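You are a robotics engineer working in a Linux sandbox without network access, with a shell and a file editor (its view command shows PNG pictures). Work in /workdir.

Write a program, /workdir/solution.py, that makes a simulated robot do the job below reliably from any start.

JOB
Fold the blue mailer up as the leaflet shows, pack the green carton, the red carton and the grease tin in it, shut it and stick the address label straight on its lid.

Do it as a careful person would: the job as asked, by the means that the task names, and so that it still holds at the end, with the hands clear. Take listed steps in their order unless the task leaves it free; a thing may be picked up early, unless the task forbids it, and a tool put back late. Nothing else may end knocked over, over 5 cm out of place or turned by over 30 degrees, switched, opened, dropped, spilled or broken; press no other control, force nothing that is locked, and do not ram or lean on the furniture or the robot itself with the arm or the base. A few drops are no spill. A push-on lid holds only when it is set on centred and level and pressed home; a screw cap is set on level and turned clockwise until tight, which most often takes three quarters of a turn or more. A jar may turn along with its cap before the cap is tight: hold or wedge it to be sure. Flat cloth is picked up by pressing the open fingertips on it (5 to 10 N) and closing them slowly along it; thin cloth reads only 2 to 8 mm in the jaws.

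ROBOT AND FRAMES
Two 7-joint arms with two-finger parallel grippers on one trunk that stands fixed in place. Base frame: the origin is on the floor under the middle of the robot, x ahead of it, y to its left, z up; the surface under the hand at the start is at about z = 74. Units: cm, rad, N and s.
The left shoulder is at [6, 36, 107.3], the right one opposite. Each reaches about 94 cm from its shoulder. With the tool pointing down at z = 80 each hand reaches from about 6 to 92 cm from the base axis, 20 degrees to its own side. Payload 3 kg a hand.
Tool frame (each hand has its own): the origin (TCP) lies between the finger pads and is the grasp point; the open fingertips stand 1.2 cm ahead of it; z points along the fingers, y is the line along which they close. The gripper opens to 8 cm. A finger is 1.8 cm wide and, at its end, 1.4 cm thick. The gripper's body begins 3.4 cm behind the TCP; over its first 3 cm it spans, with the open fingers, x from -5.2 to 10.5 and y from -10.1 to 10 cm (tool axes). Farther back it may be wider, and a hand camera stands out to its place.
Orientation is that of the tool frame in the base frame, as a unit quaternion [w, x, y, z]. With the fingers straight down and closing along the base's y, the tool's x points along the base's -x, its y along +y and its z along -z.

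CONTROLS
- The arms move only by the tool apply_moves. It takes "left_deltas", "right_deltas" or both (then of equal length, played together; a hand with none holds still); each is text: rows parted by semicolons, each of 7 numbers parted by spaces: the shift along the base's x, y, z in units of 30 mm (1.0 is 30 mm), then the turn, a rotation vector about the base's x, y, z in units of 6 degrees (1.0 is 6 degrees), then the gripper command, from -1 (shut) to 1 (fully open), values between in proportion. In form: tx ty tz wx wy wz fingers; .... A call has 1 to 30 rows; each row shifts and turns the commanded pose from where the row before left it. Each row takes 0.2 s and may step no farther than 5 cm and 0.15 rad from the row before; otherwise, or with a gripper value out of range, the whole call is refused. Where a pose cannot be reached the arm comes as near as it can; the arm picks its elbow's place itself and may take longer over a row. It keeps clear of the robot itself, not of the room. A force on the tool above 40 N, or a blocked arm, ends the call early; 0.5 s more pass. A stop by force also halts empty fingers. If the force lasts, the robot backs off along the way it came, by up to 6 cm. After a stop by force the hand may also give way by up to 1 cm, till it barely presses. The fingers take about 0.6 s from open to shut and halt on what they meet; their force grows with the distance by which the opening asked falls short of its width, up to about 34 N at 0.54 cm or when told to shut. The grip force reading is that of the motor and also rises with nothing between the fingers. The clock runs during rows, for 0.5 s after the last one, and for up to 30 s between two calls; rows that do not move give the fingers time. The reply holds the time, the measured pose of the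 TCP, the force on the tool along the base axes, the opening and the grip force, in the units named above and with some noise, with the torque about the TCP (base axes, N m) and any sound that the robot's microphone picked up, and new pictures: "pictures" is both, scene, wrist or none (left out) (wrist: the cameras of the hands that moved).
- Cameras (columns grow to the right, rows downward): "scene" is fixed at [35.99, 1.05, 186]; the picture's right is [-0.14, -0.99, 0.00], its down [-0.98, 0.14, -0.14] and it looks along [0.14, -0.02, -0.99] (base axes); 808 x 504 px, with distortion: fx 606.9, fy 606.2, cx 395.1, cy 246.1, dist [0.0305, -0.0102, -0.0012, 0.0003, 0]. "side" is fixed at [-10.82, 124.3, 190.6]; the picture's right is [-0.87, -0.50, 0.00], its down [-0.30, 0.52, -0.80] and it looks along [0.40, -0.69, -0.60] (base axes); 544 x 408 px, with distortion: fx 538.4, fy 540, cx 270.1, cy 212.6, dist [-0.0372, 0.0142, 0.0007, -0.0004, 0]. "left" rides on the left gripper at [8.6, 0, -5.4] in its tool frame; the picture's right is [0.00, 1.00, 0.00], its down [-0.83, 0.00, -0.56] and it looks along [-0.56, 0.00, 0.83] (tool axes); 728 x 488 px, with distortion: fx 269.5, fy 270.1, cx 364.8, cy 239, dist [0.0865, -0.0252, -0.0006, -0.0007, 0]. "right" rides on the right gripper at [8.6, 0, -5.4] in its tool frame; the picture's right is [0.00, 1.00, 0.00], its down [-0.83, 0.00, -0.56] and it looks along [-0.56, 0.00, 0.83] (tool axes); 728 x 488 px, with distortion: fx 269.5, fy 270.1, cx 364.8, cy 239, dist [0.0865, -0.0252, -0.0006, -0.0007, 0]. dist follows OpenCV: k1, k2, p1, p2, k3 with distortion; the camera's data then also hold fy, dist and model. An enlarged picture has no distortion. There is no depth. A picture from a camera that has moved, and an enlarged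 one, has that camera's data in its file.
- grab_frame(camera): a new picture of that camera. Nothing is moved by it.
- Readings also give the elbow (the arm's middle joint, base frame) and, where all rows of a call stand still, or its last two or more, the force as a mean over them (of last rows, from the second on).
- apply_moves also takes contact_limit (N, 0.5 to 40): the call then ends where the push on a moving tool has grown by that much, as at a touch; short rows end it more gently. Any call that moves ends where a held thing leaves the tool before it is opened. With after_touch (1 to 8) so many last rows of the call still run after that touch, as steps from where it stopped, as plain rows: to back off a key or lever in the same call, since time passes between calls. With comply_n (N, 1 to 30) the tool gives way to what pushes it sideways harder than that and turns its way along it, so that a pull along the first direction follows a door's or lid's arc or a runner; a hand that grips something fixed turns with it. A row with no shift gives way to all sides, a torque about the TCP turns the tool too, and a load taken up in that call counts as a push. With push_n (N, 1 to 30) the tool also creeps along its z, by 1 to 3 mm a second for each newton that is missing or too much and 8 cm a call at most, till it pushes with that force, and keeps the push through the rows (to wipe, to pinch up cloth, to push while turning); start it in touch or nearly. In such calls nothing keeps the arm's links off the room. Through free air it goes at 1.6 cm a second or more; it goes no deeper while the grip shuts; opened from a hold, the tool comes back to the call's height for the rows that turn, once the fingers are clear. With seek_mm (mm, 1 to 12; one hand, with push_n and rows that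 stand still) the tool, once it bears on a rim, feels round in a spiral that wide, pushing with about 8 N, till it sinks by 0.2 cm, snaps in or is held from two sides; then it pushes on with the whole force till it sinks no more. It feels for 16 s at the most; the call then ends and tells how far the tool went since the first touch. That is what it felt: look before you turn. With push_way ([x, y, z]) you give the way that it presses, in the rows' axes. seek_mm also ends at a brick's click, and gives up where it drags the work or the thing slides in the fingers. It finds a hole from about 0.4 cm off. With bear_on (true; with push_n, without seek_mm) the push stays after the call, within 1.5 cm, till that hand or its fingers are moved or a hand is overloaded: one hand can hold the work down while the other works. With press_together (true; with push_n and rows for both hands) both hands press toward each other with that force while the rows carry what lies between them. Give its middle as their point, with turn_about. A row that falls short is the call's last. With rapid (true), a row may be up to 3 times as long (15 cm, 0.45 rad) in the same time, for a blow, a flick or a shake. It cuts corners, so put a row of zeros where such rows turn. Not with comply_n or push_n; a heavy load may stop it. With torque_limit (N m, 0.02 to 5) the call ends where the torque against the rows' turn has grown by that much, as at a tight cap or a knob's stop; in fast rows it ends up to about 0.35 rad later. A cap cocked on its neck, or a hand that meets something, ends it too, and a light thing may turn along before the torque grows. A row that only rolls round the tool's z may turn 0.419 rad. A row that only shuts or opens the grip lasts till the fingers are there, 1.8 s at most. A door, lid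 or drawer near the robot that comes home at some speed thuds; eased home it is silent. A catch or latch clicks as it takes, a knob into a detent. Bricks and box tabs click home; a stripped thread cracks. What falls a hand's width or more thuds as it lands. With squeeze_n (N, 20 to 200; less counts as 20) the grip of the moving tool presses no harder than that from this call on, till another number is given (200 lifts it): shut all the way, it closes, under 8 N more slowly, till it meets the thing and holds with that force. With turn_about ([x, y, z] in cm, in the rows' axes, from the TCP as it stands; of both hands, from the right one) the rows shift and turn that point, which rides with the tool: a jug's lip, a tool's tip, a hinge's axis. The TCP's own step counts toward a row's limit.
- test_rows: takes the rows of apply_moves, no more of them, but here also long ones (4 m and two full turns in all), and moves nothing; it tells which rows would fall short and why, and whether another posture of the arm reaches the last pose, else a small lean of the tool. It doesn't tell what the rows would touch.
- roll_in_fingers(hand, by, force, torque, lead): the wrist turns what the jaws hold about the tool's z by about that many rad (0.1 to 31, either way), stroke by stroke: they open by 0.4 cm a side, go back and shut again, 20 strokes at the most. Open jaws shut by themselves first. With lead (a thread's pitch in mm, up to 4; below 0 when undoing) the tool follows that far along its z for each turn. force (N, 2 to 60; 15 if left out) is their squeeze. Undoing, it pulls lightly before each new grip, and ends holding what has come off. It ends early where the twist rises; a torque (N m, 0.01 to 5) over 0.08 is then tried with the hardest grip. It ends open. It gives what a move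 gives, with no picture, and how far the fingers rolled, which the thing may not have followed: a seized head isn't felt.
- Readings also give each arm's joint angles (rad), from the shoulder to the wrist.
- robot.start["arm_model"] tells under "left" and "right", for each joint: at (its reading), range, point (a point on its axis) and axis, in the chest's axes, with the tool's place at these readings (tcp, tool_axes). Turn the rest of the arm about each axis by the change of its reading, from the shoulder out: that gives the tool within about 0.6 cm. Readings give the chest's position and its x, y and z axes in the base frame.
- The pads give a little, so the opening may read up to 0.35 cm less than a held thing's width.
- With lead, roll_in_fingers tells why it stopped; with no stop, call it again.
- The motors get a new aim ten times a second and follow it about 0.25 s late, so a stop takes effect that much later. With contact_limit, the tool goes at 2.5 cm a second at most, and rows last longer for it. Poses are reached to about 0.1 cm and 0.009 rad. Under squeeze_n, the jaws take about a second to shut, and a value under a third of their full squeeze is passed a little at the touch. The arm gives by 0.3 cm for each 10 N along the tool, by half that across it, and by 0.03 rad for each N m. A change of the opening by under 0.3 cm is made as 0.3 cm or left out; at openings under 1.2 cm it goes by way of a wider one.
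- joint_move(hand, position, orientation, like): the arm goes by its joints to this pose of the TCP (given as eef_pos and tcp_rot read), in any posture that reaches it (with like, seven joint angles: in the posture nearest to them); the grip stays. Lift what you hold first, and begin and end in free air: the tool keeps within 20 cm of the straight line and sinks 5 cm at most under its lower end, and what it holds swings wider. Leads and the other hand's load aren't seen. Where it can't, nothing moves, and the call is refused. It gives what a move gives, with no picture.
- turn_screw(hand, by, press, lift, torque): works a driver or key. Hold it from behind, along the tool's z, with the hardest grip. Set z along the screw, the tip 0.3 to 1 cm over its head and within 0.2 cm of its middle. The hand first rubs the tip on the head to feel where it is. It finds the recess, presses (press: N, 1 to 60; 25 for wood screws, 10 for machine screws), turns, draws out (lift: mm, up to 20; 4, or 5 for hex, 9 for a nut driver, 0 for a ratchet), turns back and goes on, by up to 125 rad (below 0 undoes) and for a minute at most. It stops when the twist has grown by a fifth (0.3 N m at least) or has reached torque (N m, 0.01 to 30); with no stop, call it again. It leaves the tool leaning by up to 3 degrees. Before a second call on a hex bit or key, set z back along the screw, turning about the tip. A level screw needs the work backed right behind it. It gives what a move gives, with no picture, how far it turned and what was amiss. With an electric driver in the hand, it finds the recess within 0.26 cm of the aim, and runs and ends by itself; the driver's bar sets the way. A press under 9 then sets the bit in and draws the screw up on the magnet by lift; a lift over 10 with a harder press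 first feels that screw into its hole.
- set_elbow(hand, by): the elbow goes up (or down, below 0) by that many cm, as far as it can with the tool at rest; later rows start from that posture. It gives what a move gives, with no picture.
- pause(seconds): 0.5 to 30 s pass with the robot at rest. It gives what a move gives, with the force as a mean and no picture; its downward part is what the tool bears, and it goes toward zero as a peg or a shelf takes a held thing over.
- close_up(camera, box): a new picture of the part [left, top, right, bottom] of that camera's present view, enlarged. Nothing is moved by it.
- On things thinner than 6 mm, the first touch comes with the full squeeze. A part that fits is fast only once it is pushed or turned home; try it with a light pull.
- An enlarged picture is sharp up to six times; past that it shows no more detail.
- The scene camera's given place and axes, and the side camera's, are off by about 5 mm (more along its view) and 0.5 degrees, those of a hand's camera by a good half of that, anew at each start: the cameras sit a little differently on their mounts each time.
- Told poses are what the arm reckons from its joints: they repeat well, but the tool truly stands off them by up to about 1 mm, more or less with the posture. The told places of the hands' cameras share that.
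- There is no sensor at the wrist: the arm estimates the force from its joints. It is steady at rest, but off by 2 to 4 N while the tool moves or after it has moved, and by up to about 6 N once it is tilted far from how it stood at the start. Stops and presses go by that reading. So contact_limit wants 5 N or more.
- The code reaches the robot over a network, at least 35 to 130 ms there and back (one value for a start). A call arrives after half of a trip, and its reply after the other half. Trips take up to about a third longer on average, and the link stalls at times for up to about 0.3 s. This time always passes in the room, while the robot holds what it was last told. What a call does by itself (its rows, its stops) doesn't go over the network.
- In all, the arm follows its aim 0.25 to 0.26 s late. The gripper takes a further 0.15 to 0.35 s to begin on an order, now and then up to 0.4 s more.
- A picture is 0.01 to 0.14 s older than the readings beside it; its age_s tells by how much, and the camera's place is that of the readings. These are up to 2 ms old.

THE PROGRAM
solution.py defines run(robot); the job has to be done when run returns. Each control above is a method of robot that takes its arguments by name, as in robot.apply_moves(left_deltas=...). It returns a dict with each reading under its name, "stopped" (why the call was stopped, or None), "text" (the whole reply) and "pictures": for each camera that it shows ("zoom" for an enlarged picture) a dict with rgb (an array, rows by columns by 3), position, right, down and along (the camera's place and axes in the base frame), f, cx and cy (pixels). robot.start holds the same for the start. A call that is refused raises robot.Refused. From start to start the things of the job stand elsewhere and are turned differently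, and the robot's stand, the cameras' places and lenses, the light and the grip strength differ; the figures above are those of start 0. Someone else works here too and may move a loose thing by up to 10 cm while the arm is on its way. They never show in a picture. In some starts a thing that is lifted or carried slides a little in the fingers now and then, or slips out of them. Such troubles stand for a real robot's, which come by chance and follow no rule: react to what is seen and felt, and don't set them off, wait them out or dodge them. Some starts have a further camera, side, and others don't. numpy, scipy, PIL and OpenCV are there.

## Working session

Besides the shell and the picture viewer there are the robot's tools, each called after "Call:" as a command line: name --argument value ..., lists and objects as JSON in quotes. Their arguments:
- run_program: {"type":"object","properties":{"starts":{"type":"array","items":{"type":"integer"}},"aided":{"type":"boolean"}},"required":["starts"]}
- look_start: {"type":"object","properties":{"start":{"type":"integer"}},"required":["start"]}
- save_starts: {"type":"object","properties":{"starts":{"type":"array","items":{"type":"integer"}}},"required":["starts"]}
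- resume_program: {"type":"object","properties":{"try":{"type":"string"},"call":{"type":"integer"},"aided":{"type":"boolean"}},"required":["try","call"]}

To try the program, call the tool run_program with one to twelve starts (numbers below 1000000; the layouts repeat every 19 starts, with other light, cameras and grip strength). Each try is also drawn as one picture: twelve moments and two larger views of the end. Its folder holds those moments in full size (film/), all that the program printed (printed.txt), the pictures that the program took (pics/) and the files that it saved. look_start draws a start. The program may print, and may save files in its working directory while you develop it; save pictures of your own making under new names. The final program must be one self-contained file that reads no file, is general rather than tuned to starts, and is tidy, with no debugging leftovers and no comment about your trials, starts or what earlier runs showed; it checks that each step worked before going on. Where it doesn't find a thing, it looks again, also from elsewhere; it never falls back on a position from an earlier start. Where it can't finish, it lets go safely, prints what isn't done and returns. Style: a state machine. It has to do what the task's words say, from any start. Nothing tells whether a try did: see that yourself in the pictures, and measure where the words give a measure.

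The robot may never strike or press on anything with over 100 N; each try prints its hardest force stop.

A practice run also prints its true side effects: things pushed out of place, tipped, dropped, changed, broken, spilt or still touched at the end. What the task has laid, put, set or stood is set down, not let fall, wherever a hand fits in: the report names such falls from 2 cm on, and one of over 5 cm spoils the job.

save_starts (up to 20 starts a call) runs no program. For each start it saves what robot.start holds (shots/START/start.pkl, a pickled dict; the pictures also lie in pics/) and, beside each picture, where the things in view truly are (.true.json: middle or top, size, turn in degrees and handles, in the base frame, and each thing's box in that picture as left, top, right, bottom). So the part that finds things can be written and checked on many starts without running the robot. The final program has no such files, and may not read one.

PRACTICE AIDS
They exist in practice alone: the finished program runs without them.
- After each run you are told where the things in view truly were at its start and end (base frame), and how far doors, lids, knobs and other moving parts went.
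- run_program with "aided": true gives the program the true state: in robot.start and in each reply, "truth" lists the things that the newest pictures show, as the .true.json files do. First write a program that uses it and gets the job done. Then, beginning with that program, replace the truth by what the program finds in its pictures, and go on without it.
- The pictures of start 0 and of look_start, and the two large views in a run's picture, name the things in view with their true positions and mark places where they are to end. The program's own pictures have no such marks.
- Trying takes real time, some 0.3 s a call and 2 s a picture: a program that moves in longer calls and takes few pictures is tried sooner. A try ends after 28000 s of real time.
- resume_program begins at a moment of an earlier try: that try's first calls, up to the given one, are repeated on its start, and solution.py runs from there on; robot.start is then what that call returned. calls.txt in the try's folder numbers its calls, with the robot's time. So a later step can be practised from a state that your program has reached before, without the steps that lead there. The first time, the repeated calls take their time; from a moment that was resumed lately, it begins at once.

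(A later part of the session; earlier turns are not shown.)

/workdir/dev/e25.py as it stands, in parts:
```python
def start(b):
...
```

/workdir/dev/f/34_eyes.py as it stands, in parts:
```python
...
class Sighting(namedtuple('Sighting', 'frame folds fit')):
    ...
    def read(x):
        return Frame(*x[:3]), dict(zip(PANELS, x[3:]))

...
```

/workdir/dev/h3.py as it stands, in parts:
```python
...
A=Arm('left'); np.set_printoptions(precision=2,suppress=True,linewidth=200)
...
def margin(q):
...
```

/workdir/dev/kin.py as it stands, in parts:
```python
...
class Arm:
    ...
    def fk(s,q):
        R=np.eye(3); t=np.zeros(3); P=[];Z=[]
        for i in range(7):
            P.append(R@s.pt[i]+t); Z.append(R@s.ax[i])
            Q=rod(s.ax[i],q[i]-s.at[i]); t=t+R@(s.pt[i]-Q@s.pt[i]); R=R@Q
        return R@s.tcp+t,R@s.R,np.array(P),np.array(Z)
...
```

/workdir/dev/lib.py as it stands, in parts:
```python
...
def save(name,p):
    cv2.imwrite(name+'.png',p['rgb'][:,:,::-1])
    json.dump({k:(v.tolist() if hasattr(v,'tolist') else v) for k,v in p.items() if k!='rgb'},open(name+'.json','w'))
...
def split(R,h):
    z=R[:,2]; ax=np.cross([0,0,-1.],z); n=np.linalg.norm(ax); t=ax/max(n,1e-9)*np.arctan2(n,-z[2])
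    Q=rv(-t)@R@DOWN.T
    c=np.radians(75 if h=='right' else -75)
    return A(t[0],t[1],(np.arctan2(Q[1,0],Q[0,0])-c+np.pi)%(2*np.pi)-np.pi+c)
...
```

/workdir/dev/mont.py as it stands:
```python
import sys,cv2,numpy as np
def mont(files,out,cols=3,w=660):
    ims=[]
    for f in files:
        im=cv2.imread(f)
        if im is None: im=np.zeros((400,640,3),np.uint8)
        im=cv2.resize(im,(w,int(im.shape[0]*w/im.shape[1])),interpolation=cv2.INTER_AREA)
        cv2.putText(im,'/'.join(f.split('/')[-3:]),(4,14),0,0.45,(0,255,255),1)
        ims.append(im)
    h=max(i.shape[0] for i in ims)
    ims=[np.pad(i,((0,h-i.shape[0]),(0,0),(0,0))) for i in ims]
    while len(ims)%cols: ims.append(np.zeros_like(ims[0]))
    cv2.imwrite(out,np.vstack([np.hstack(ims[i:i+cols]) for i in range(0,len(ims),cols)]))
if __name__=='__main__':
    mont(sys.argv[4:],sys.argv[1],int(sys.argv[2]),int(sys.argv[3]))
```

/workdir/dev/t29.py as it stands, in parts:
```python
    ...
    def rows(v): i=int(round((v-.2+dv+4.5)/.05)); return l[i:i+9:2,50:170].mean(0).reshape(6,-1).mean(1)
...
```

```bash
cd /workdir; sed -n 298,430p dev/f/60_job.py
```

```text
            start, last = on_front_ear(-12, 3, gap=0.8), on_front_ear(65)
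            self.go(frame, [start.shifted(dz=7, rows=1), start]
                    + [on_front_ear(ear) for ear in (-12, 0, 20, 40, 60, 80, 100, 120, 140)])
            self.folds[front_ear] = 78.0
            self.arms.wait(5)
            self.go(frame, [on_front_ear(110), on_front_ear(85), last, last.shifted(1, 0, 12)])
        self.look(*['back'] * (frame.side < 0), back_ear, front_ear)
        if min(self.folds[back_ear], self.folds[front_ear]) < 55:
            raise Trouble('an ear is not folded in')

    def get_under_side(self, frame, grip):
        """Lifts the mailer till a finger gets under the side flap, and sets it down again."""
        def lifted(share, rows=2):
            up = max(share, 0)
            tilt = rot_x(12 * up * first) @ rot_y(-4 * up)
            return grip.turned(tilt, grip.p).shifted(dz=(7 if first else 4.6) * share, rows=rows)

        first = frame.side < 0
        self.go(frame, under_side(28).shifted(dz=12), [lifted(0.3, 3), lifted(1, 5)])
        self.go(frame, [under_side(26), under_side(23.5, 5)])
        self.go(frame, [under_side(u, 3) for u in (23.3, 22.9, 22.4, 22.0)],
                [lifted(share) for share in (0.6, 0.3, 0.1, -0.02)])

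    def prop_back_wall(self, frame):
        start = behind_far_wing(self.folds['back'] - 8, 2, gap=2)
        self.go(frame, aid=[start.shifted(-7, -12, 6), start.shifted(-7, 0, 2), start]
                + [behind_far_wing(back) for back in (70, 80, 88, 90)])

    def lock_side(self, frame):
        """Sinks the jaws astride the wall, shuts them on it and rocks them till both tabs are home."""
        self.go(frame, [astride_side(11, 5.5, 15, 6.2), astride_side(10.5, 5.4, 15, 5.4),
                        astride_side(10.4, 4.5, 12, 5.4), astride_side(10.3, 3.1, 0, 5.4, rows=4)])
        self.go(frame, [astride_side(10.1, 3.2, 0, jaws) for jaws in (4.6, 3.8, 3.0, 2.2)])
        self.go(frame, astride_side(10, 3.2, 0, 0, 1.6))
        for roll in (3, 5, 7, 9):
            self.go(frame, astride_side(10, 3.2, roll, 0, 1.0))
            if self.arms.opening(frame.work) < 1.0:
                break
        self.go(frame, [astride_side(10, 3.2, -roll, 0, (0.92 + 2.2 * sin(roll)) / cos(roll))
                        for roll in (0, 5, 10, 15)])
        self.squeezes += 1
        self.go(frame, astride_side(10, 3.2, -15, 3.2, 1.5))
        self.go(frame, [tips_at((9.5, 0, 4.5), tool(-90), 4.5, 3), tips_at((10, -1, 9.3), tool(-90), 4.5),
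                        tips_at((17, -3, 11), tool(-90), 4.5), tips_at((23, -6, 20), tool(-70), 4.5)])

    # -------- states: packing

    def centre(self):
        self.tick_off('fold the mailer')
        return 'centre' if self.move_box(self.bench.place_for('packing', 1), 2.5) else 'pick'

    def move_box(self, goal, tolerance):
        """Carries the open box to the goal, if it is farther from it than that."""
        if self.mailer.offset_from(goal) < tolerance:
            return False
        self.expect('lid')
        frame, grip, leave = self.anchor(goal.side)
        self.carry(frame, grip, goal, 1.5)
        self.go(goal, aid=leave)
        self.stand_back()
        return True

    def next_good(self):
        return next((name for name in SLOTS if f'pack the {name}' in self.to_do), None)

    def pick(self):
        """Finds the next of the goods and, unless it lies in the mailer, gets it ready to be taken up."""
        name = self.next_good()
        if not name:
            return 'wing'
        self.expect('lid')
        good = self.good = self.eyes.seek(GOODS[name], self.places[name])
        if good:
            self.places[name] = good.spot()
        inside = self.is_at_mailer(self.places[name])
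        if not inside and self.move_box(self.bench.room_for(self.places[name]), 2.5):
            return 'pick'
        if good and good.stands() and self.topple(name, good, inside):
            return 'pick'
        if inside:
            self.tick_off(f'pack the {name}')
            return 'pick'
        if not good:
            raise Trouble(f'the {name} is not seen')
        return 'take_up'

    def topple(self, name, good, inside):
        """Lays down a carton that has fallen on its edge, by a fingertip on its top; tells if it did stand."""
        def on_top(thing):
            return tips_at((*thing.top[:2], TABLE + thing.height - 0.3), tool(180, 15 * inside), 0)

        self.arms.move({'left': [on_top(good).shifted(-4, 0, 14)]}, **FAST)
        good = self.eyes.find(GOODS[name], good.spot(), ['left'])
        stood = bool(good and good.stands())
        if stood:
            way = rot_z(good.yaw)[:, 1]
            way *= np.sign(way @ (self.mailer.origin - good.top)) * (1 if inside else -1)
            self.arms.move({'left': [on_top(good).shifted(dz=7), on_top(good).shifted(dz=2.2)]})
            stood = self.arms.touch_down('left', on_top(good), 0.1, 5) > 0.01
            end = self.arms.aim['left'].shifted(*(0.55 * good.height * way), rows=10)
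            self.arms.move({'left': [end, end.shifted(dz=3), end.shifted(-4, 0, 14)]})
        self.stand_back()
        return stood

    def take_up(self):
        """Grips the thing that was found across its width, and lifts it."""
        name = self.next_good()
        pose = self.hover_over(name, self.good)
        self.arms.move({'left': [pose.shifted(dz=6), pose.shifted(dz=3.5)]})
        if self.arms.touch_down('left', pose, 0.4, 10) > 0.5:               # it may lie on another one
            pose = pose.shifted(dz=GOOD_HEIGHT)
        self.arms.move({'left': [pose, pose.using(4.3, 5)]})
        self.arms.confirm_hold('left', name, 4.55, 5.3)
        self.arms.move({'left': [pose.shifted(dz=2, jaws=4.3, rows=3), pose.shifted(dz=9, jaws=4.3)]})
        return 'place'

    def hover_over(self, name, good):
        """Comes down over the thing till it is twice seen in the same place, and gives the pose to grip it in."""
        slot, yaw = SLOTS[name], -20.0
        for height in (14, 6, 6, 6, 6, None):
            top = vec(*good.top[:2], self.bench.height_at(good.top) + GOOD_HEIGHT)
            if name == 'grease tin':                            # leaning away, the hand reaches nearer
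                self.lean = np.interp(top[0], (27, 42), (18, 0))
                R = tool(0, self.lean)
            else:
                self.lean, yaw = 0.0, wrap(good.yaw, np.clip(yaw - 90, -130, -95), 180)
                R = rot_z(yaw) @ DOWN
            pose = tips_at(top - rise(slot.depth) + R[:, 0] * slot.off_centre, R, 6.2)
            if height is None:
                break
            if height == 6 and np.linalg.norm((pose.shifted(dz=6).p - self.arms.aim['left'].p)) < 0.6:
                return pose
            self.arms.move({'left': [pose.shifted(dz=height)]}, **FAST)
```

```bash
cd /workdir; python3 dev/res.py runs/150_start109 50 STOP=side_wall
```

```text
back_wall 50 [50.54, 2.44, -89.93]
```

Call:
resume_program --try "runs/150_start109" --call 50 --aided true

```text
start 109: the program ran to its end; ended at 207 s after 31 calls; force stops 0; side effects: none; picture: runs/157_start109/film.png
truly, at the start (base frame, cm): blue mailer middle [51.8, -2.1, 74.1], turned -97.0 degrees; green carton middle [53.8, 49.3, 75.6], turned -32.0 degrees; blue mailer inside top [52.2, -2.1, 74.3], turned -97.0 degrees; red carton middle [49.7, 42.7, 75.6], turned -32.0 degrees; grease tin middle [45.6, 36.3, 75.6], turned -32.0 degrees; address label middle [59.1, -28.8, 81.5], turned -100.0 degrees; blue mailer front wall middle [42.8, -1.0, 74.1], turned to 0.0 degrees (shut 90.0, open 0.0); blue mailer right front ear middle [41.5, -13.0, 74.1], turned to -0.0 degrees (shut 90.0, open 0.0); blue mailer right outer wall middle [50.3, -15.3, 74.1], turned to -0.0 degrees (shut 90.0, open 0.0); blue mailer back wall middle [60.9, -3.1, 74.1], turned to -0.0 degrees (shut 90.0, open 0.0); order board middle [49.6, 42.5, 74.4], turned -32.0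 degrees; blue mailer left inner wall middle [54.2, 18.6, 74.1], turned to 0.0 degrees (shut 90.0, open 0.0); blue mailer left front ear middle [44.3, 10.9, 74.1], turned to -0.0 degrees (shut 90.0, open 0.0); blue mailer right wall top middle [49.9, -19.1, 74.1], turned to 0.0 degrees (shut 90.0, open 0.0); blue mailer left outer wall middle [53.3, 11.1, 74.1], turned to -0.0 degrees (shut 90.0, open 0.0); blue mailer right back ear middle [59.3, -15.0, 74.1], turned to 0.0 degrees (shut 90.0, open 0.0)
truly, at the end (base frame, cm): blue mailer middle [50.2, 2.6, 74.1], turned -91.0 degrees; green carton middle [53.8, 49.3, 75.6], turned -32.0 degrees; blue mailer inside top [50.6, 2.6, 74.3], turned -91.0 degrees; red carton middle [49.7, 42.7, 75.6], turned -32.0 degrees; grease tin middle [45.6, 36.3, 75.6], turned -32.0 degrees; address label middle [59.1, -28.8, 81.5], turned -100.0 degrees; label feeder middle [63.3, -29.6, 77.7], turned -100.0 degrees; blue mailer left lid wing middle [58.4, 13.8, 86.3], turned to 0.0 degrees (shut 90.0, open 0.0); order board middle [49.6, 42.5, 74.4], turned -32.0 degrees; blue mailer right lid wing middle [58.1, -8.8, 86.3], turned to 0.9 degrees (shut 90.0, open 0.0); teal swim shirt middle [73.7, -52.9, 77.2], its own corners (two of the hem, then the upper outer ends) [[81.6, -52.5, 74.1], [74.4, -53.3, 74.1], [68.8, -43.1, 74.1], [79.2, -60.6, 74.1]], the middle of its top edge [65.3, -50.7, 74.5], 21% lying open; blue mailer left inner wall middle [50.5, 23.4, 74.2], turned to 0.5 degrees (shut 90.0, open 0.0); blue mailer tuck flap middle [59.7, 2.5, 94.8], turned to 1.5 degrees (shut 90.0, open 0.0); blue mailer left back ear middle [56.8, 14.5, 77.4], turned to -1.2 degrees (shut 90.0, open 0.0); blue mailer left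 wall top middle [50.4, 19.7, 74.2], turned to -0.5 degrees (shut 90.0, open 0.0); blue mailer right inner wall middle [50.0, -18.2, 74.2], turned to -0.0 degrees (shut 90.0, open 0.0)
truly, parts that move: blue mailer front wall turns from 90 (shut) to 0 (open) degrees: 0 at the start, 0 to 145.5 on the way, 86.6 at the end; blue mailer right front ear turns from 90 (shut) to 0 (open) degrees: -0 at the start, -24.8 to -0 on the way, -11.3 at the end; blue mailer right outer wall turns from 90 (shut) to 0 (open) degrees: -0 at the start, -0 to 1.6 on the way, 0.7 at the end; blue mailer back wall turns from 90 (shut) to 0 (open) degrees: -0 at the start, -0 to 80.6 on the way, 78.2 at the end; blue mailer left inner wall turns from 90 (shut) to 0 (open) degrees: 0 at the start, 0 to 0.6 on the way, 0.5 at the end; blue mailer left front ear turns from 90 (shut) to 0 (open) degrees: -0 at the start, -24.8 to -0 on the way, -11.2 at the end; blue mailer right wall top turns from 90 (shut) to 0 (open) degrees: 0 at the start, 0 to 0 on the way, 0 at the end; blue mailer left outer wall turns from 90 (shut) to 0 (open) degrees: -0 at the start, -0 to 0.1 on the way, 0 at the end
Not done: fold the mailer, pack the green carton, pack the red carton, pack the grease tin, shut the lid, stick the label
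```

```bash
cd /workdir; grep -v STATE runs/157_start109/log.txt | cut -c1-200 | head -40; python3 - <<'E'
import json,sys
sys.argv=['x']
exec(open('/workdir/dev/h3.py').read().split("if __name__")[0])
for r in map(json.loads,open('runs/157_start109/rows.jsonl')):
    if r['h']=='left':
        W,z6,m,tip=margin(r['q']); print(r['n'],np.array(r['q']),round(m,1),tip)
E
```

```text
CAL {"scene": [0.08905715942382814, -0.091, -0.248, 0.138, 0.04, -0.264, -0.579], "left": [0.054753494262695324, 0.02, 0.217, 0.211, 0.254, -0.463, -0.078], "right": [0.12454957962036134, -0.006, 0.12
== back_wall call 1
#2 t=114 approach:1437 | l e0.07 F2,0,1 o3.99 el14,30 
      LOOK approach:1438<take_front_wall:1458<back_wall:1569 [50.54, 2.44, -89.93] d=0.01 s=0.90 ERR=0.21 | 
#6 t=119 take_front_wall:1459 | l e0.06 F3,-1,0 o0.27 el21,25 
#7 t=122 start_back_crease:1595 | r e0.07 F0,-2,0 o0.00 el29,-28 
#8 t=128 start_back_crease:1596 | r e0.54 F-1,-3,14 o0.00 el33,-27 
#9 t=133 start_back_crease:1597 | l e0.13 F0,3,-1 o0.27 el33,27 
#10 t=144 pause 
#11 t=146 start_back_crease:1601 | l e0.06 F7,0,-3 o0.27 el23,27 
#12 t=151 start_back_crease:1602 | r e0.13 F2,-1,-1 o0.00 el24,-29 
#13 t=153 back_wall:1573 | l e0.11 F3,0,2 o0.27 el21,25 
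#14 t=156 back_wall:1576 | r e0.09 F2,-1,1 o0.00 el33,-25 
#15 t=158 leave_front_wall:1465 | l e0.04 F3,1,0 o3.49 el21,25 
#16 t=160 leave_front_wall:1468 | l e0.10 F2,1,0 o3.49 el13,30 
#17 t=161 back_wall:1580 | l e0.05 F2,1,-1 o7.98 el16,31 
#18 t=164 joint_move | l e0.06 F2,0,0 o7.98 el18,38 
   posture left [ 0.64  0.12 -0.35  2.53  0.45  0.49 -1.67] [-0.76  0.2   0.99  2.55  0.01  0.45 -1.36]
#19 t=171 back_wall:1582 | l e0.80 F-4,5,22 o8.00 el28,39 
#20 t=172 back_wall:1582 | l e0.85 F-4,5,22 o8.00 el28,39 
#21 t=177 back_wall:1583 | r e0.02 F2,0,1 o0.00 el12,-28 
#22 t=192 pause 
#23 t=197 back_wall:1586 | r e0.07 F0,1,-1 o0.00 el24,-28 
#24 t=201 back_wall:1588 | l e0.06 F0,2,-1 o7.98 el18,38 | r e0.11 F0,-1,1 o0.00 el16,-33 
#25 t=203 stand_back:1429 | l e0.06 F3,-1,0 o7.98 el12,35 | r e0.14 F0,0,-2 o0.00 el12,-37 
#26 t=205 joint_move | l e0.04 F2,-1,1 o7.98 el12,36 
   posture left [-1.1  -0.09  0.92  2.11  0.48  1.2  -1.97] [-0.21 -0.06  0.05  2.12  0.41  1.17 -1.91]
      LOOK stand_back:1431<back_wall:1589 [50.26, 2.39, -90.58] d=0.41 s=0.79 ERR=0.25 floor=0 B=81 lid=-2 | 
== square_up call 29
== side_wall call 29
#30 t=207 withdraw:2064 | l e0.03 F3,-1,0 o7.98 el12,37 | r e0.06 F1,-1,0 o0.00 el12,-37 
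2 [ 0.14 -0.06 -0.29  2.12  0.4   1.17 -1.9 ] 36.2 [ 57.95  37.48 106.83]
6 [ 0.52  0.06  0.13  2.61  0.83  0.31 -1.7 ] 19.4 [43.66  8.47 87.4 ]
9 [ 0.49  0.36  0.2   2.47  1.24  0.17 -2.13] 11.4 [44.73  8.42 78.52]
11 [ 0.32  0.82 -0.07  1.38  0.59  1.74 -1.31] 20.7 [58.17  8.69 88.15]
13 [ 0.47  0.37 -0.06  2.13  0.62  1.01 -1.52] 18.5 [49.88  8.66 85.91]
15 [ 0.5   0.36  0.18  2.47  1.25  0.18 -2.14] 11.3 [44.62  8.62 78.41]
16 [ 0.5   0.36  0.18  2.47  1.25  0.18 -2.14] 11.3 [44.56  8.54 78.41]
17 [ 0.89  0.04 -0.28  2.59  0.01  0.52 -0.98] 18.9 [42.46 11.01 87.29]
19 [-0.76  0.2   0.99  2.55  0.01  0.45 -1.36] 18.1 [50.56 22.19 86.37]
20 [-0.32  0.54  0.47  2.47 -0.4   0.18 -1.08] 13.7 [50.55 22.01 74.36]
24 [-0.32  0.54  0.47  2.47 -0.4   0.18 -1.09] 13.7 [50.63 22.07 74.33]
25 [-0.77  0.21  1.    2.55 -0.02  0.44 -1.33] 18.1 [50.57 22.05 86.29]
30 [-0.21 -0.06  0.05  2.12  0.41  1.17 -1.91] 36.1 [ 57.99  37.51 106.86]
```

View /workdir/runs/157_start109/film.png

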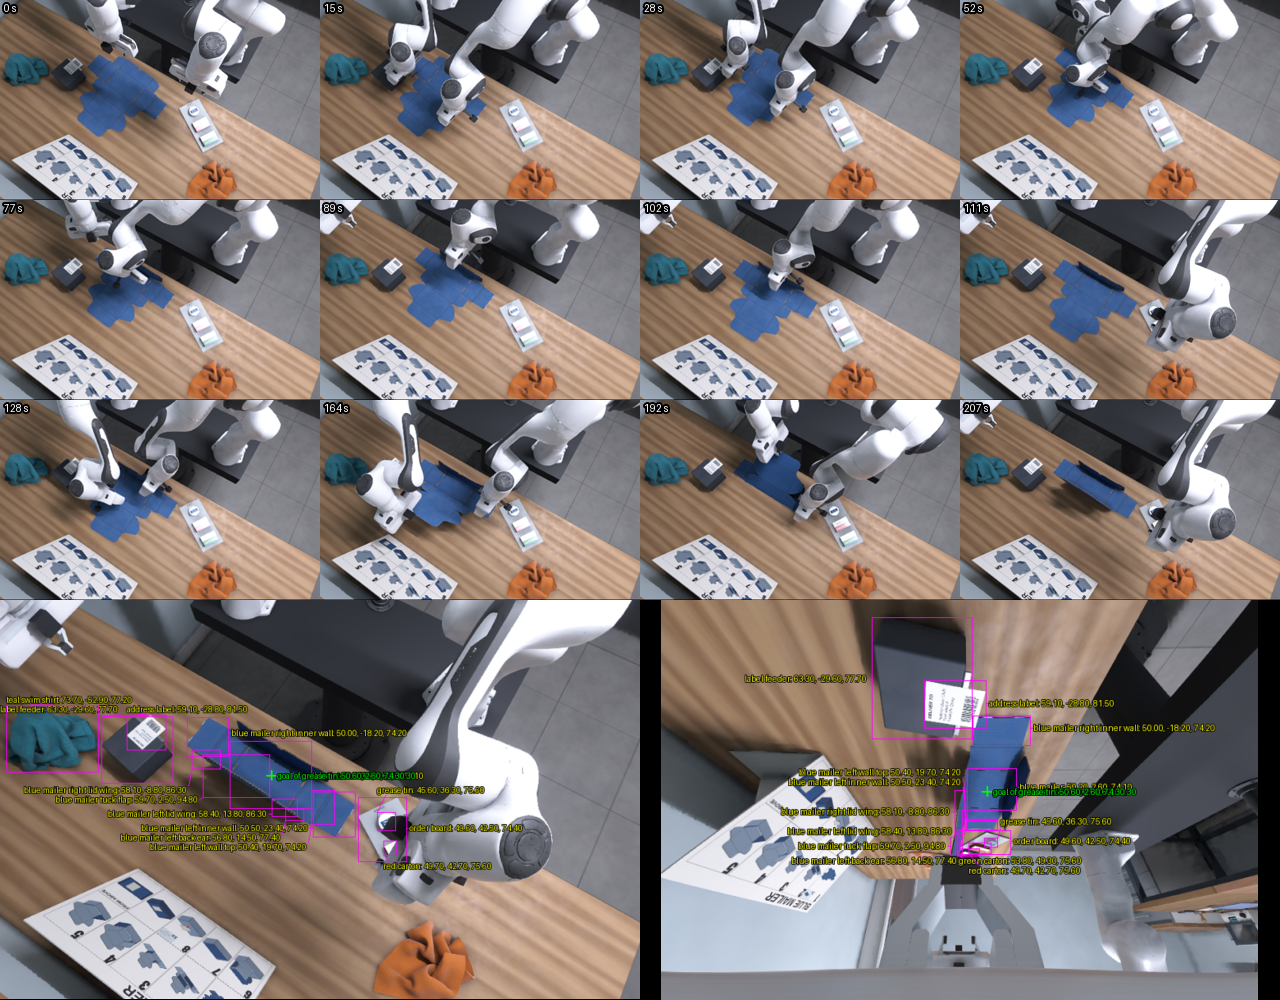

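```bash
cd /workdir; python3 - <<'E'
import json,sys
sys.argv=['x']
exec(open('/workdir/dev/h3.py').read().split("if __name__")[0])
a=np.array([ 0.64,0.12,-0.35,2.53,0.45,0.49,-1.67]); b=np.array([-0.76,0.2,0.99,2.55,0.01,0.45,-1.36])
for t in np.linspace(0,1,7):
    p,R,P,Z=A.fk(a+(b-a)*t); print(p,R[:,2],R[:,0])
E
ls runs/149_start114/pics | sed -n 1,60p | tr '\n' ' '; head -40 runs/149_start114/calls.txt | tr '\n' ';'; cat runs/149_start114/printed.txt | cut -c1-600
```

```text
[50.53 22.55 87.46] [ 0.   -0.17 -0.99] [-0.01  0.99 -0.17]
[50.13 22.92 86.48] [-0.02 -0.15 -0.99] [-0.01  0.99 -0.15]
[49.8  23.09 85.79] [-0.04 -0.15 -0.99] [-0.01  0.99 -0.15]
[49.61 23.08 85.49] [-0.05 -0.15 -0.99] [-0.01  0.99 -0.15]
[49.62 22.95 85.63] [-0.05 -0.15 -0.99] [-0.01  0.99 -0.15]
[49.86 22.76 86.28] [-0.03 -0.16 -0.99] [-0.01  0.99 -0.16]
[50.34 22.61 87.44] [-0.01 -0.17 -0.98] [-0.    0.98 -0.17]
000_left.json 000_left.png 000_right.json 000_right.png 000_scene.json 000_scene.png 000_side.json 000_side.png 002_scene.json 002_scene.png 003_left.json 003_left.png 004_right.json 004_right.png 006_left.json 006_left.png 007_right.json 007_right.png 010_zoom.json 010_zoom.png 012_zoom.json 012_zoom.png 013_left.json 013_left.png 014_right.json 014_right.png 020_zoom.json 020_zoom.png 021_left.json 021_left.png 022_right.json 022_right.png 025_zoom.json 025_zoom.png 026_left.json 026_left.png 027_right.json 027_right.png 049_zoom.json 049_zoom.png 050_left.json 050_left.png 051_right.json 051_right.png 054_zoom.json 054_zoom.png 055_left.json 055_left.png 056_right.json 056_right.png 068_zoom.json 068_zoom.png 069_left.json 069_left.png 070_right.json 070_right.png 073_zoom.json 073_zoom.png 074_left.json 074_left.png 1 3.0 s apply_moves;2 3.1 s grab_frame;3 3.2 s grab_frame;4 3.2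 s grab_frame;5 6.4 s apply_moves;6 6.5 s grab_frame;7 6.6 s grab_frame;8 9.6 s apply_moves;9 9.8 s close_up;10 13.7 s apply_moves;11 13.8 s close_up;12 13.9 s grab_frame;13 13.9 s grab_frame;14 18.8 s apply_moves;15 24.8 s apply_moves;16 27.1 s apply_moves;17 27.2 s close_up;18 27.3 s grab_frame;19 27.4 s grab_frame;20 31.3 s apply_moves;21 31.3 s close_up;22 31.4 s grab_frame;23 31.5 s grab_frame;24 38.1 s apply_moves;25 41.2 s apply_moves;26 43.0 s apply_moves;27 44.4 s apply_moves;28 47.0 s apply_moves;29 48.0 s apply_moves;30 48.8 s apply_moves;31 49.6 s apply_moves;32 50.4 s apply_moves;33 51.2 s apply_moves;34 52.0 s apply_moves;35 52.8 s apply_moves;36 53.6 s apply_moves;37 54.5 s apply_moves;38 58.8 s joint_move;39 61.0 s joint_move;40 61.7 s apply_moves;front_wall: stopped in row 13 (right hand): the force on the tool passed its limit at 40 N (the readings are from after the stop); the commanded pose is now the measured one
```

```bash
cd /workdir; cat dev/f/50_moves.py; cat dev/f/40_bench.py
```

```text
# ---------------------------------------------------------------- ways of the hands, in the mailer's frame
# They are written for the end at +u; a mirrored frame makes them serve the other end.

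def ease_down(pose, depth):
    """Comes down to a pose that just touches, and on by depth, slowly enough not to strike."""
    return [pose.shifted(dz=3), pose.shifted(dz=0.9), pose.shifted(dz=0.4, rows=3), pose.shifted(dz=0.4),
            pose.shifted(dz=-depth, rows=int(np.ceil((0.4 + depth) / 0.05)))]


def hold_down(u, v, azimuth, lean, roll=0.0, jaws=8.0, depth=0.45):
    """The hover, the way down and the way up of a hand that pins flat card to the table."""
    R, toward = tool(azimuth, lean, roll), vec(cos(azimuth), sin(azimuth), 0)
    touch = tips_at((u, v, 0.15 + FINGER * sin(roll)), R, jaws, corner=(0.85, 0, TIP))
    down = ease_down(touch, depth + 0.15)
    down[-1] = down[-1].shifted(*(-0.25 * (depth + 0.15) * toward))      # the leaning hand gives sideways
    return touch.shifted(dz=12), down, [touch.shifted(dz=0.5, rows=3), touch.shifted(dz=12)]


def front_wall_path(angle):
    """Shut fingers get under the front wall, which stands at that angle, and fold it well past upright."""
    def under_edge(fold, reach, rows=3, back=0.0):
        edge = (6.5, -HALF_DEPTH - WALL * cos(fold) - back, WALL * sin(fold))
        return tips_at(edge, tool(-90, 17), 0, rows, corner=(-0.87, 0, TIP - reach))

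    def on_face(fold, lean, lever, rows=3, gap=0.0):
        return touching('front', {'front': fold}, tool(-90, lean), 0, 6.5, lever, rows, gap, (1, -1))

    if angle < 55:
        fold = [under_edge(angle, -3, 1, 2), under_edge(angle, 1.9, 2, 1), under_edge(angle, 1.9, 2, 0.3)]
        fold += [under_edge(*leg) for leg in ((8, 1.7, 4), (20, 1.45), (30, 1.25), (45, 1.0), (60, 1.2))
                 if leg[0] > angle]
    else:
        fold = [on_face(60, 20, 5.5, 3, 1.0).shifted(dz=4), on_face(60, 20, 5.5, 3, 1.0)]
    fold += [on_face(a, lean, 5.5) for a, lean in ((75, 22), (90, 25), (110, 30), (125, 30), (135, 30))]
    fold += [on_face(a, 30, -3.9 / cos(a)) for a in (140, 146, 152)]
    back = [on_face(a, lean, 5.2, 2) for a, lean in ((135, 30), (120, 30), (100, 25), (85, 22), (70, 20))]
    return fold, back + [tips_at((9, -9.5, 9.5), tool(-90, 10), 0)]


def wall_grip(front, u, lean, height=5.5):
    """The pose in which the aid hand pinches the front wall from above."""
    return Pose(on_panel('front', {'front': front}, u, -HALF_DEPTH - height, CARD / 2),
                rot_x(90 - front) @ tool(180, lean), 0)


def tipped(pose, angle):
    """The pose swung up with the floor about the back crease."""
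    return pose.turned(rot_x(-angle), (0, HALF_DEPTH, CARD / 2))


def floor_raised(grip, angles):
    """Ways of the hand on the front wall that swing the floor up; the wall bends outward on the way."""
    return [tipped(grip.turned(rot_x(0.35 * angle), (0, -HALF_DEPTH, CARD / 2)), angle).using(0, 2)
            for angle in angles]


def behind_tuck(back, lever=4.0, rows=2, gap=0.0):
    """Shut fingers behind the tuck flap, which hold the back wall and the lid at that angle."""
    folds = {'back': back, 'lid': np.interp(back, (40, 80), (0, 12)), 'tuck': 3}
    return touching('tuck', folds, tool(0, 18), 0, 4, lever, rows, gap, (1, -1))


def on_back_ear(ear, back, rows=2, gap=0.0):
    """One open finger behind the back ear. The push also raises a back wall that leans."""
    azimuth, outward, forward, along, lever, raised = (
        np.interp(ear, (0, 20, 35, 50, 65, 90, 120, 140), column) for column in (
            (-5, -30, -52, -75, -92, -103, -108, -108), (28, 26, 21, 15, 10, 6, 2, 0),
            (3, 10, 12, 12, 12, 14, 16, 18), (8.8, 8.8, 9.2, 9.6, 9.8, 10, 10, 10),
            (4, 4, 4, 4, 3.9, 3.8, 3.8, 3.8), (2, 9, 10, 10, 8, 3, -1, -4)))
    folds = {'back': back + raised * (back < 85), 'right back ear': ear}
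    return touching('right back ear', folds, leaning(azimuth, outward, forward), 8, along, lever, rows, gap)


def on_front_ear(ear, rows=2, gap=0.0):
    return touching('right front ear', {'front': 89, 'right front ear': ear}, tool(-90), 8, -9.0, 3.3, rows, gap)


def under_side(u, rows=2):
    return tips_at((u, -1, 4.35), tool(-90, 0, 28), 0, rows, corner=(0, FINGER, TIP))


def on_inner_wall(outer, roll_in, roll, lever, jaws=0.0, rows=2):
    folds = {'right outer': outer, 'right top': roll_in / 2, 'right inner': roll_in / 2}
    return touching('right inner', folds, tool(-90, 0, roll), jaws, 0, lever, rows)


def astride_side(u, z, roll, jaws, width=None, rows=3):
    """The jaws astride the side wall, with the outer finger's pad at (u, z)."""
    width = jaws if width is None else width
    setback = 2.2 if roll < 0 else 0.0
    return tips_at((u, 0, z + setback), tool(-90, 0, roll), jaws, rows, corner=(0, -width / 2, TIP - setback))


def side_rolled(outer, roll_in):
    """A finger behind the inner wall raises the side and rolls it over as far as leaves the back ear free."""
    up = [on_inner_wall(angle, roll_in, np.interp(angle, (32, 42, 65, 90), (28, 25, 25, 15)), 4.7)
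          for angle in np.linspace(outer, 90, 6)]
    over = [on_inner_wall(90, angle, 15, 4.7, 7) for angle in np.linspace(min(roll_in + 6, 58), 58, 4)]
    return up + [over[0].using(7, 6)] + over[1:]


def side_embraced(outer):
    """The jaws come down over a side that is rolled in but leans outward, and bring it upright along its arc."""
    def at_ridge(angle, gap=0.0):
        u, _, z = on_panel('right outer', {'right outer': angle}, 16.85, 0)
        return astride_side(u + gap, z - 0.9, np.interp(angle, (45, 85), (32, 15)), 5.6 + gap)

    start = at_ridge(outer, 1.5)
    return [start.shifted(dz=9, rows=1), start] + [at_ridge(angle) for angle in np.linspace(outer, 85, 5)]


def behind_far_wing(back, rows=3, gap=0.0):
    """The aid hand's shut fingers behind the lid's wing, where they push the back wall upright."""
    point = on_panel('left wing', {'back': back}, -13, 18.8) + vec(0, FINGER + gap, 0)
    return tips_at(point, tool(180, 15), 0, rows)


def on_wing(wing, rows=2, gap=0.0):
    azimuth, outward, forward = (
        np.interp(wing, (0, 30, 60, 90, 120, 160), column) for column in (
            (-55, -70, -90, -95, -97, -97), (12, 9, 5, 0, 0, 0), (0, 3, 6, 10, 15, 22)))
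    return touching('right wing', {'back': 89.5, 'right wing': wing}, leaning(azimuth, outward, forward),
                    8, 18.8, 4.4, rows, gap)


def tuck_pinch(tuck, jaws=0.0, rows=2, off=0.0):
    point = on_panel('tuck', {'back': 89.5, 'tuck': tuck}, 5, 28.6 + off, CARD / 2)
    return Pose(point, rot_x(tuck) @ tool(0), jaws, rows)


def on_tuck_edge(tuck, rows=2, above=0.0):
    """The front finger on the tuck flap's edge, the other behind the lid."""
    folds = {'back': 89.5, 'lid': np.interp(tuck, (25, 45, 90), (0, 2, 5)), 'tuck': tuck}
    bite = np.interp(tuck, (25, 30), (1.15, 1.7))               # the flap lags, and must not slip off the finger
    return tips_at(on_panel('tuck', folds, 0, 29.88) + rise(above), tool(0), 6.3, rows, corner=(0, 3.15 + bite, TIP))


def astride_ridge(lid, tuck, tilt, slack=0.0, reach=1.0, rows=3):
    """The jaws astride the tuck crease: one fingertip on the tuck flap, the other on the lid."""
    ridge = on_panel('lid', {'back': 89.5, 'lid': lid}, 0, RIDGE, CARD / 2)
    slope = lid - 0.5 - tilt
    flap = 180 - slope - tuck
    depth = reach * min(4.3 * cos(slope), 5.2 * cos(flap))
    front = -(depth * sin(max(flap, 0)) + CARD / 2) / cos(flap)
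    rear = (depth * sin(slope) + CARD / 2) / cos(slope) + slack
    tips = ridge + rot_x(tilt) @ vec(0, (front + rear) / 2, -depth)
    return tips_at(tips, rot_x(tilt) @ tool(0), rear - front, rows)


def on_lid(lid, jaws, rows=3):
    """The rear fingertip on the lid, 4.3 cm behind the tuck crease."""
    point = on_panel('lid', {'back': 89.5, 'lid': lid}, 0, RIDGE - 4.3)
    return tips_at(point, tool(0), jaws, rows, corner=(0, -jaws / 2, TIP))


def label_pinch(u, v, z, pitch, lean, jaws, rows=3):
    """The fingers pitched toward +v, with the lower one's tip at (u, v, z), and leant in the plane of their pads."""
    pose = tips_at((u, v, z), rot_x(90 - pitch) @ tool(0), jaws, rows, corner=(0, jaws / 2, TIP))
    return pose._replace(R=pose.R @ rot_y(-lean))


def label_laid(held, pitch):
    """The way of a hand that sets the label's far end on the lid and swings down round it; and its way off."""
    length, slope = LABEL_OUT + held.out + 4 - TIP, pitch + held.droop
    lowest = np.degrees(np.arcsin((FINGER * cos(pitch) + 0.25) / length))
    lay = []
    for share in (0, 0.35, 0.7, 1):
        angle = slope + share * (lowest - slope)
        chord = length * (1 - np.radians(slope - angle) ** 2 / 10) - 0.15 * share
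        v, z = 4.1 - chord * cos(angle), RIM + chord * sin(angle)
        lay.append(label_pinch(LABEL_U - held.aside, v, z, pitch, held.lean, 0, 4))
    loose = label_pinch(LABEL_U - held.aside, v, z, pitch, held.lean, 1.5)
    return lay, [loose.using(1.5, 7)] + [loose.shifted(0, -back, back / 20) for back in (0.5, 1.2, 2.2, 4)]


def way_out(pose, frame):
    """From a pose in the base frame: there, back along the fingers till above the walls, then aside and up."""
    here = frame.take(pose)
    clear = here.shifted(*(-np.clip(10.5 - here.p[2], 3, 8) * here.R[:, 2]), rows=3)
    aside = clear.shifted(np.clip(24 - clear.p[0], 0, 14), 3 * np.sign(clear.p[1] - 4), 10)
    return [frame.place(waypoint) for waypoint in (here, clear, aside)]


def frame_held(pose, grip, frame):
    """Where a thing that had that frame has gone with the hand, from the grip to the pose (base frame)."""
    turn = rotvec(pose.R @ grip.R.T)[2]
    return Frame(*(pose.p + rot_z(turn) @ (frame.origin - grip.p))[:2], frame.yaw + turn)


# ---------------------------------------------------------------- where to work

Block = namedtuple('Block', 'frame half_u half_v')          # something that stands on the table

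# For each step: the room that it needs before and behind the mailer's middle, the most x that the
# arms are good for, the wanted y, and the boxes (u0, u1, v0, v1) that the mailer and the hands
# sweep at the height of the order board and at that of the label feeder.
Stage = namedtuple('Stage', 'before behind most y low high')
FLAT_BLANK = [(-24.2, 24.2, -6, 6), (-15, 17, -6, 30)]
OPEN_BOX = [(-10, 10, -6, 6), (-14.7, 14.7, 5, 6)]
HAND_ROOM = 11.0
STAGES = {
    'back wall': Stage(5.5, 32, 50.5, 3, FLAT_BLANK, FLAT_BLANK),
    'left wall': Stage(12, 24, 60, 3, [(-26, 0, -6, 21), (-29, 0, -3, 1)], [(0, 24.2, -6, 6)]),
    'right wall': Stage(12, 22, 60, 10, [(-10, 0, -6, 6)], [(0, 34, -11, 17), (0, 25, 0, 24), (0, 40, -3, 2)]),
    'packing': Stage(12, 20, 57, 0, [(-20, 0, -6, 6)], [(0, 16, -20, 10)]),
}


def box_points(u0, u1, v0, v1):
    u, v = np.meshgrid(np.linspace(u0, u1, 16), np.linspace(v0, v1, 8))
    return np.stack([u.ravel(), v.ravel(), np.zeros(u.size)], -1)


def clearance(points, block):
    """How far the nearest of the points (last but one axis) keeps from the block; negative inside."""
    beyond = np.abs(block.frame.from_base(points)[..., :2]) - (block.half_u, block.half_v)
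    return (np.linalg.norm(np.maximum(beyond, 0), axis=-1) + np.minimum(beyond.max(-1), 0)).min(-1)


def squeeze(places, yaw, boxes, block, room):
    """For each place of the mailer, a cost that grows as the boxes come nearer to the block than that room."""
    points = np.vstack([box_points(*box) for box in boxes]) @ rot_z(yaw).T
    return np.maximum(room - clearance(places[:, None] + points, block), 0) ** 2


def label_frame(label):
    return Frame(*label.top[:2], wrap(label.yaw, -180, 180))


class Bench:
    """The free table: the x of its front edge and of the leaflet's foot, and what stands at its sides."""

    def __init__(self, edge, rear, board, label):
        self.edge, self.rear, self.label = edge, rear, label
        self.board = Block(board, 6, 12.5)
        self.feeder = Block(Frame(*label_frame(label).to_base((0, 4.3, 0))[:2], label.yaw), 6, 5.9)

    def height_at(self, point):
        return TABLE + BOARD_TOP * (clearance(point[None], self.board) < 0)

    def place_for(self, step, side):
        """The square place for that step that keeps best clear of the board and the feeder."""
        stage = STAGES[step]
        least = self.edge + stage.before
        most = max(min(self.rear - stage.behind, stage.most + 2), least)
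        wanted = vec(min(most, stage.most), stage.y)
        places = grid(max(least, wanted[0] - 7), most + 0.1, -14, 26, 0, 0.5).reshape(-1, 3)
        stretch = np.maximum(places[:, 0] + 0.44 * (places[:, 1] - stage.y) - stage.most, 0)
        cost = (self.crowding(places, -90, stage.low, stage.high) + 0.2 * stretch ** 2
                + 0.03 * (places[:, 0] - wanted[0]) ** 2 + 0.004 * (places[:, 1] - wanted[1]) ** 2)
        return Frame(*places[cost.argmin(), :2], -90, side)

    def room_for(self, point):
        """The place for packing, or the nearest one to it that leaves the left hand room at the point."""
        home, spot = self.place_for('packing', 1), Block(Frame(*point[:2], 0), 0, 0)
        if not squeeze(home.origin[None], -90, OPEN_BOX, spot, HAND_ROOM):
            return home
        places = grid(home.x - 2, max(home.x, 62), -15, 20, 0, 0.5).reshape(-1, 3)
        cost = (self.crowding(places, -90, OPEN_BOX[:1], OPEN_BOX[:1])
                + 0.3 * squeeze(places, -90, OPEN_BOX, spot, HAND_ROOM + 2)
                + 0.01 * ((places[:, :2] - (home.x, home.y)) ** 2).sum(1))
        x, y, _ = places[cost.argmin()]
        return Frame(x, y, -90, -1 if point[1] > y else 1)      # the hand farther from the point carries it

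    def push_for(self, frame, need):
        """The shift in u and v that brings the flat blank so much nearer to the edge, clear of the rest."""
        slants = np.linspace(-0.6, 0.6, 13)
        shifts = np.stack([slants, -np.ones(13), np.zeros(13)], -1)
        shifts *= need / -(shifts @ frame.R[0])[:, None]
        cost = self.crowding(frame.to_base(shifts), frame.yaw, FLAT_BLANK, FLAT_BLANK) + 2 * slants ** 2
        return shifts[cost.argmin(), :2]

    def crowding(self, places, yaw, low, high):
        return squeeze(places, yaw, low, self.board, 2.5) + squeeze(places, yaw, high, self.feeder, 2.5)
```

```bash
cd /workdir; grep -v STATE runs/150_start114/log.txt | cut -c1-200 | sed -n 1,40p; ls runs/149_start114/film; sed -n 40,70p runs/149_start114/calls.txt | tr '\n' ';'; python3 dev/mont.py v/m1.png 3 600 runs/149_start114/pics/025_zoom.png runs/149_start114/pics/026_left.png runs/149_start114/pics/027_right.png runs/149_start114/pics/049_zoom.png runs/149_start114/pics/050_left.png runs/149_start114/pics/051_right.png
```

```text
== survey call 0
#1 t=3 survey:1010 | l e0.05 F-3,2,1 o8.00 el12,37 | r e0.10 F2,1,1 o8.00 el12,-37 
#5 t=6 survey:1010 | l e0.07 F1,1,1 o8.00 el21,31 | r e0.09 F-2,0,1 o8.00 el21,-32 
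#8 t=10 survey:1010 | l e0.05 F-2,-1,-1 o8.00 el12,37 | r e0.12 F2,2,0 o8.00 el12,-37 
      FIND address label 5 (array([ 47.96, -36.49,  81.58]), -84.9, 1.6) ([48.1, -36.6, 81.5], -85.0, 0)
layout 0 [45.92, 2.83, -72.88] true [45.94, 2.75, -72.65] edge 30.0 rear 80.5 [55.5, 37.0, 80.0] [47.96, -36.49, -84.93]
CAL {"scene": [0.1445619583129883, 0.217, -0.361, 1.137, -0.133, -0.677, -0.335], "left": [0.11217875480651857, 0.109, 0.106, -0.232, 0.224, 0.108, 0.016], "right": [0.11854333877563478, 0.111, -0.16,
== front_wall call 9
== overhang call 9
#10 t=15 approach:1430 | l e0.02 F2,2,0 o0.00 el18,31 | r e0.18 F-1,-1,1 o0.00 el24,-25 
      LOOK approach:1431<overhang:1512 [45.88, 2.81, -72.92] d=0.06 s=0.65 ERR=0.13 | 
#14 t=20 overhang:1514 | l e0.15 F1,1,4 o0.00 el25,28 | r e0.24 F-2,-2,7 o0.00 el28,-23 
#15 t=27 overhang:1522 | l e0.02 F1,1,0 o0.00 el15,32 | r e0.12 F-2,0,1 o0.00 el21,-27 
#16 t=29 stand_back:1422 | l e0.09 F-1,-1,0 o0.00 el12,37 | r e0.12 F2,3,0 o0.00 el12,-37 
      LOOK stand_back:1424<overhang:1524 [40.77, 1.24, -73.07] d=0.13 s=0.94 ERR=0.11 | 
== overhang call 19
== front_wall call 19
#20 t=33 approach:1430 | l e0.10 F1,0,0 o0.00 el3,25 | r e0.04 F-1,0,1 o7.94 el21,-25 
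      LOOK approach:1431<front_wall:1536 [40.82, 1.19, -72.95] d=0.09 s=0.61 ERR=0.03 | 
#24 t=40 front_wall:1537 | r e0.71 F-4,-4,20 o7.94 el26,-21 
#25 t=47 front_wall:1538 | l e0.11 F-2,-2,0 o0.00 el0,15 
#26 t=51 front_wall:1538 | l e0.44 F2,2,16 o0.00 el2,11 
#27 t=66 pause 
#28 t=70 front_wall:1540 | l e0.05 F0,0,0 o0.00 el5,26 
#29 t=72 front_wall:1541 | l e0.02 F0,0,1 o0.00 el-1,32 | r e0.12 F1,1,0 o7.94 el21,-25 
#30 t=76 stand_back:1422 | l e0.02 F-2,0,1 o0.00 el12,37 | r e0.06 F2,2,0 o7.94 el12,-37 
      LOOK stand_back:1424<front_wall:1542 [41.05, 1.47, -74.82] d=0.69 s=0.91 ERR=0.11 F=86 RF=-10 LF=-10 | 
== front_wall call 33
== square_up call 33
#34 t=79 approach:1430 | r e0.09 F1,0,0 o3.95 el11,-29 
      LOOK approach:1431<take_front_wall:1451<square_up:1553 [41.05, 1.45, -74.82] d=0.02 s=0.80 ERR=0.12 | 
#38 t=84 take_front_wall:1452 | r e0.04 F-1,1,1 o0.27 el20,-26 
#39 t=85 carry:1478 | r e0.10 F0,1,0 o0.27 el17,-27 
#40 t=87 carry:1481 | r e0.11 F-1,-1,0 o0.27 el21,-26 
#41 t=92 carry:1484 | r e0.05 F-1,0,2 o0.27 el22,-24 
#42 t=93 carry:1489 | r e0.05 F0,0,2 o0.27 el22,-24 
#43 t=94 leave_front_wall:1458 | r e0.05 F0,0,2 o3.48 el22,-24 
#44 t=96 leave_front_wall:1461 | r e0.06 F0,0,0 o3.48 el16,-28 
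#45 t=99 stand_back:1422 | l e0.05 F-1,2,1 o0.00 el12,37 | r e0.02 F2,1,0 o3.48 el12,-37 
      LOOK stand_back:1424<square_up:1556 [48.5, 2.97, -90.25] d=0.12 s=0.92 ERR=0.15 floor=1 B=1 F=85 | 
00_0s.png
01_25s.png
02_50s.png
03_105s.png
04_136s.png
05_176s.png
06_241s.png
07_300s.png
08_375s.png
09_519s.png
10_649s.png
11_783s.png
40 61.7 s apply_moves;41 61.8 s close_up;42 61.9 s grab_frame;43 62.0 s grab_frame;44 66.4 s apply_moves;45 66.4 s close_up;46 66.5 s grab_frame;47 66.6 s grab_frame;48 73.3 s apply_moves;49 79.9 s apply_moves;50 84.0 s apply_moves;51 99.6 s pause;52 102.6 s apply_moves;53 105.0 s apply_moves;54 108.4 s apply_moves;55 108.4 s close_up;56 108.5 s grab_frame;57 108.6 s grab_frame;58 112.3 s apply_moves;59 112.4 s close_up;60 112.5 s grab_frame;61 112.6 s grab_frame;62 116.7 s apply_moves;63 118.1 s apply_moves;64 119.7 s apply_moves;65 125.1 s apply_moves;66 125.8 s apply_moves;67 127.2 s apply_moves;68 129.0 s apply_moves;69 132.3 s apply_moves;70 132.5 s close_up;
```

View /workdir/v/m1.png

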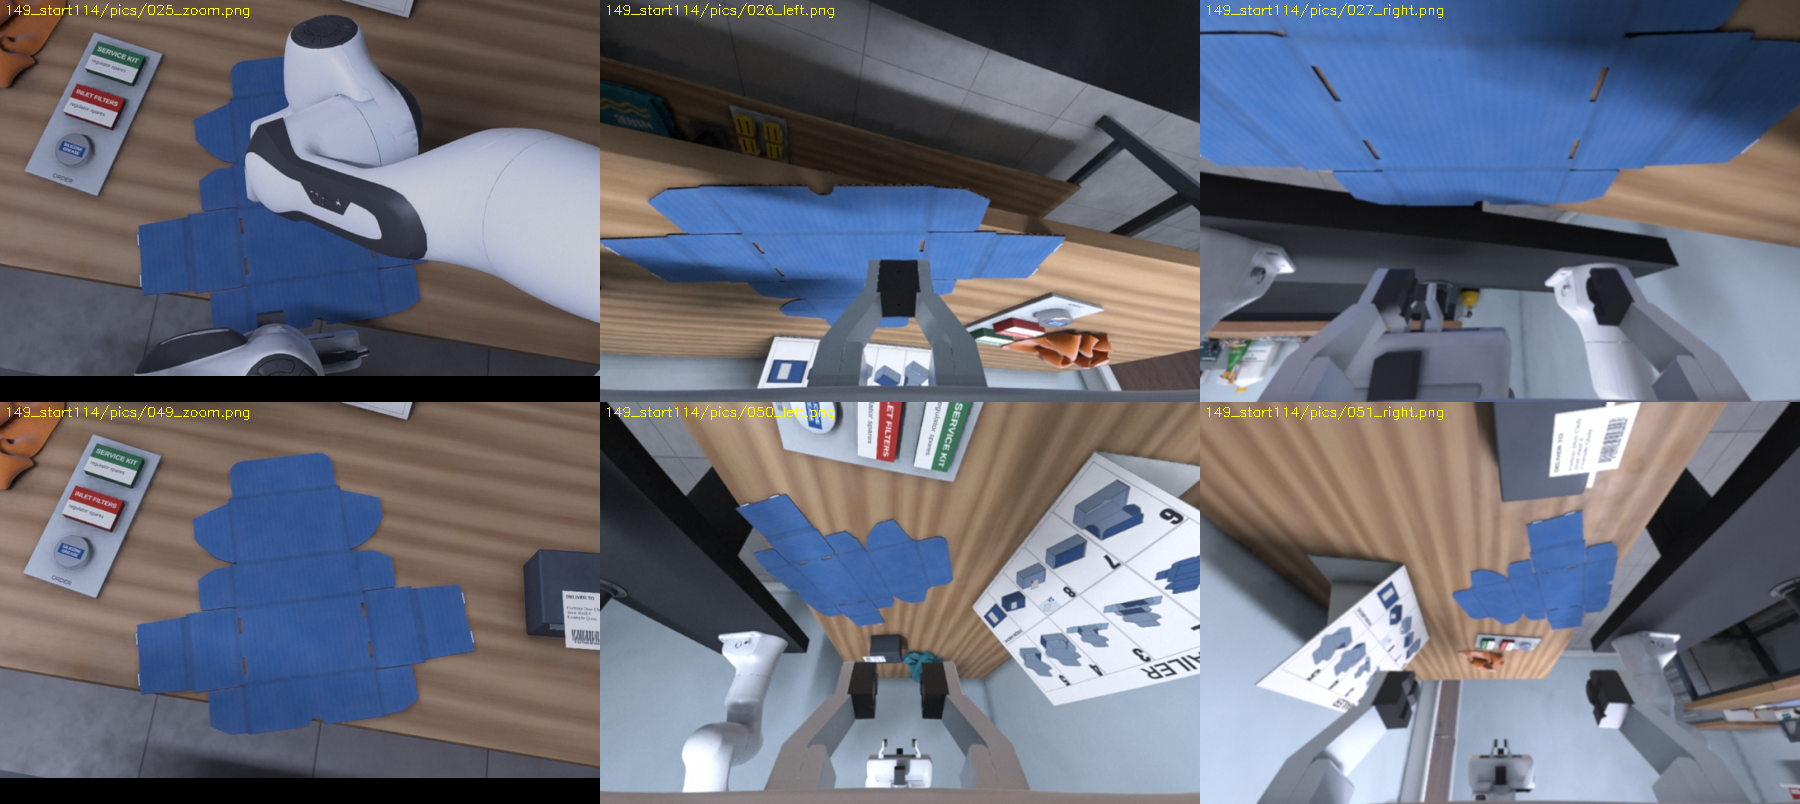

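```bash
cd /workdir; cat > solution.py <<'E'
def run(robot):
    print(robot.start['text'][:1800])
    from PIL import Image
    for c in ('scene','side','left','right'):
        try: Image.fromarray(robot.grab_frame(camera=c)['pictures'][c]['rgb']).save(f'at_{c}.png')
        except Exception as e: print(e)
E
```

```text
(no output)
```

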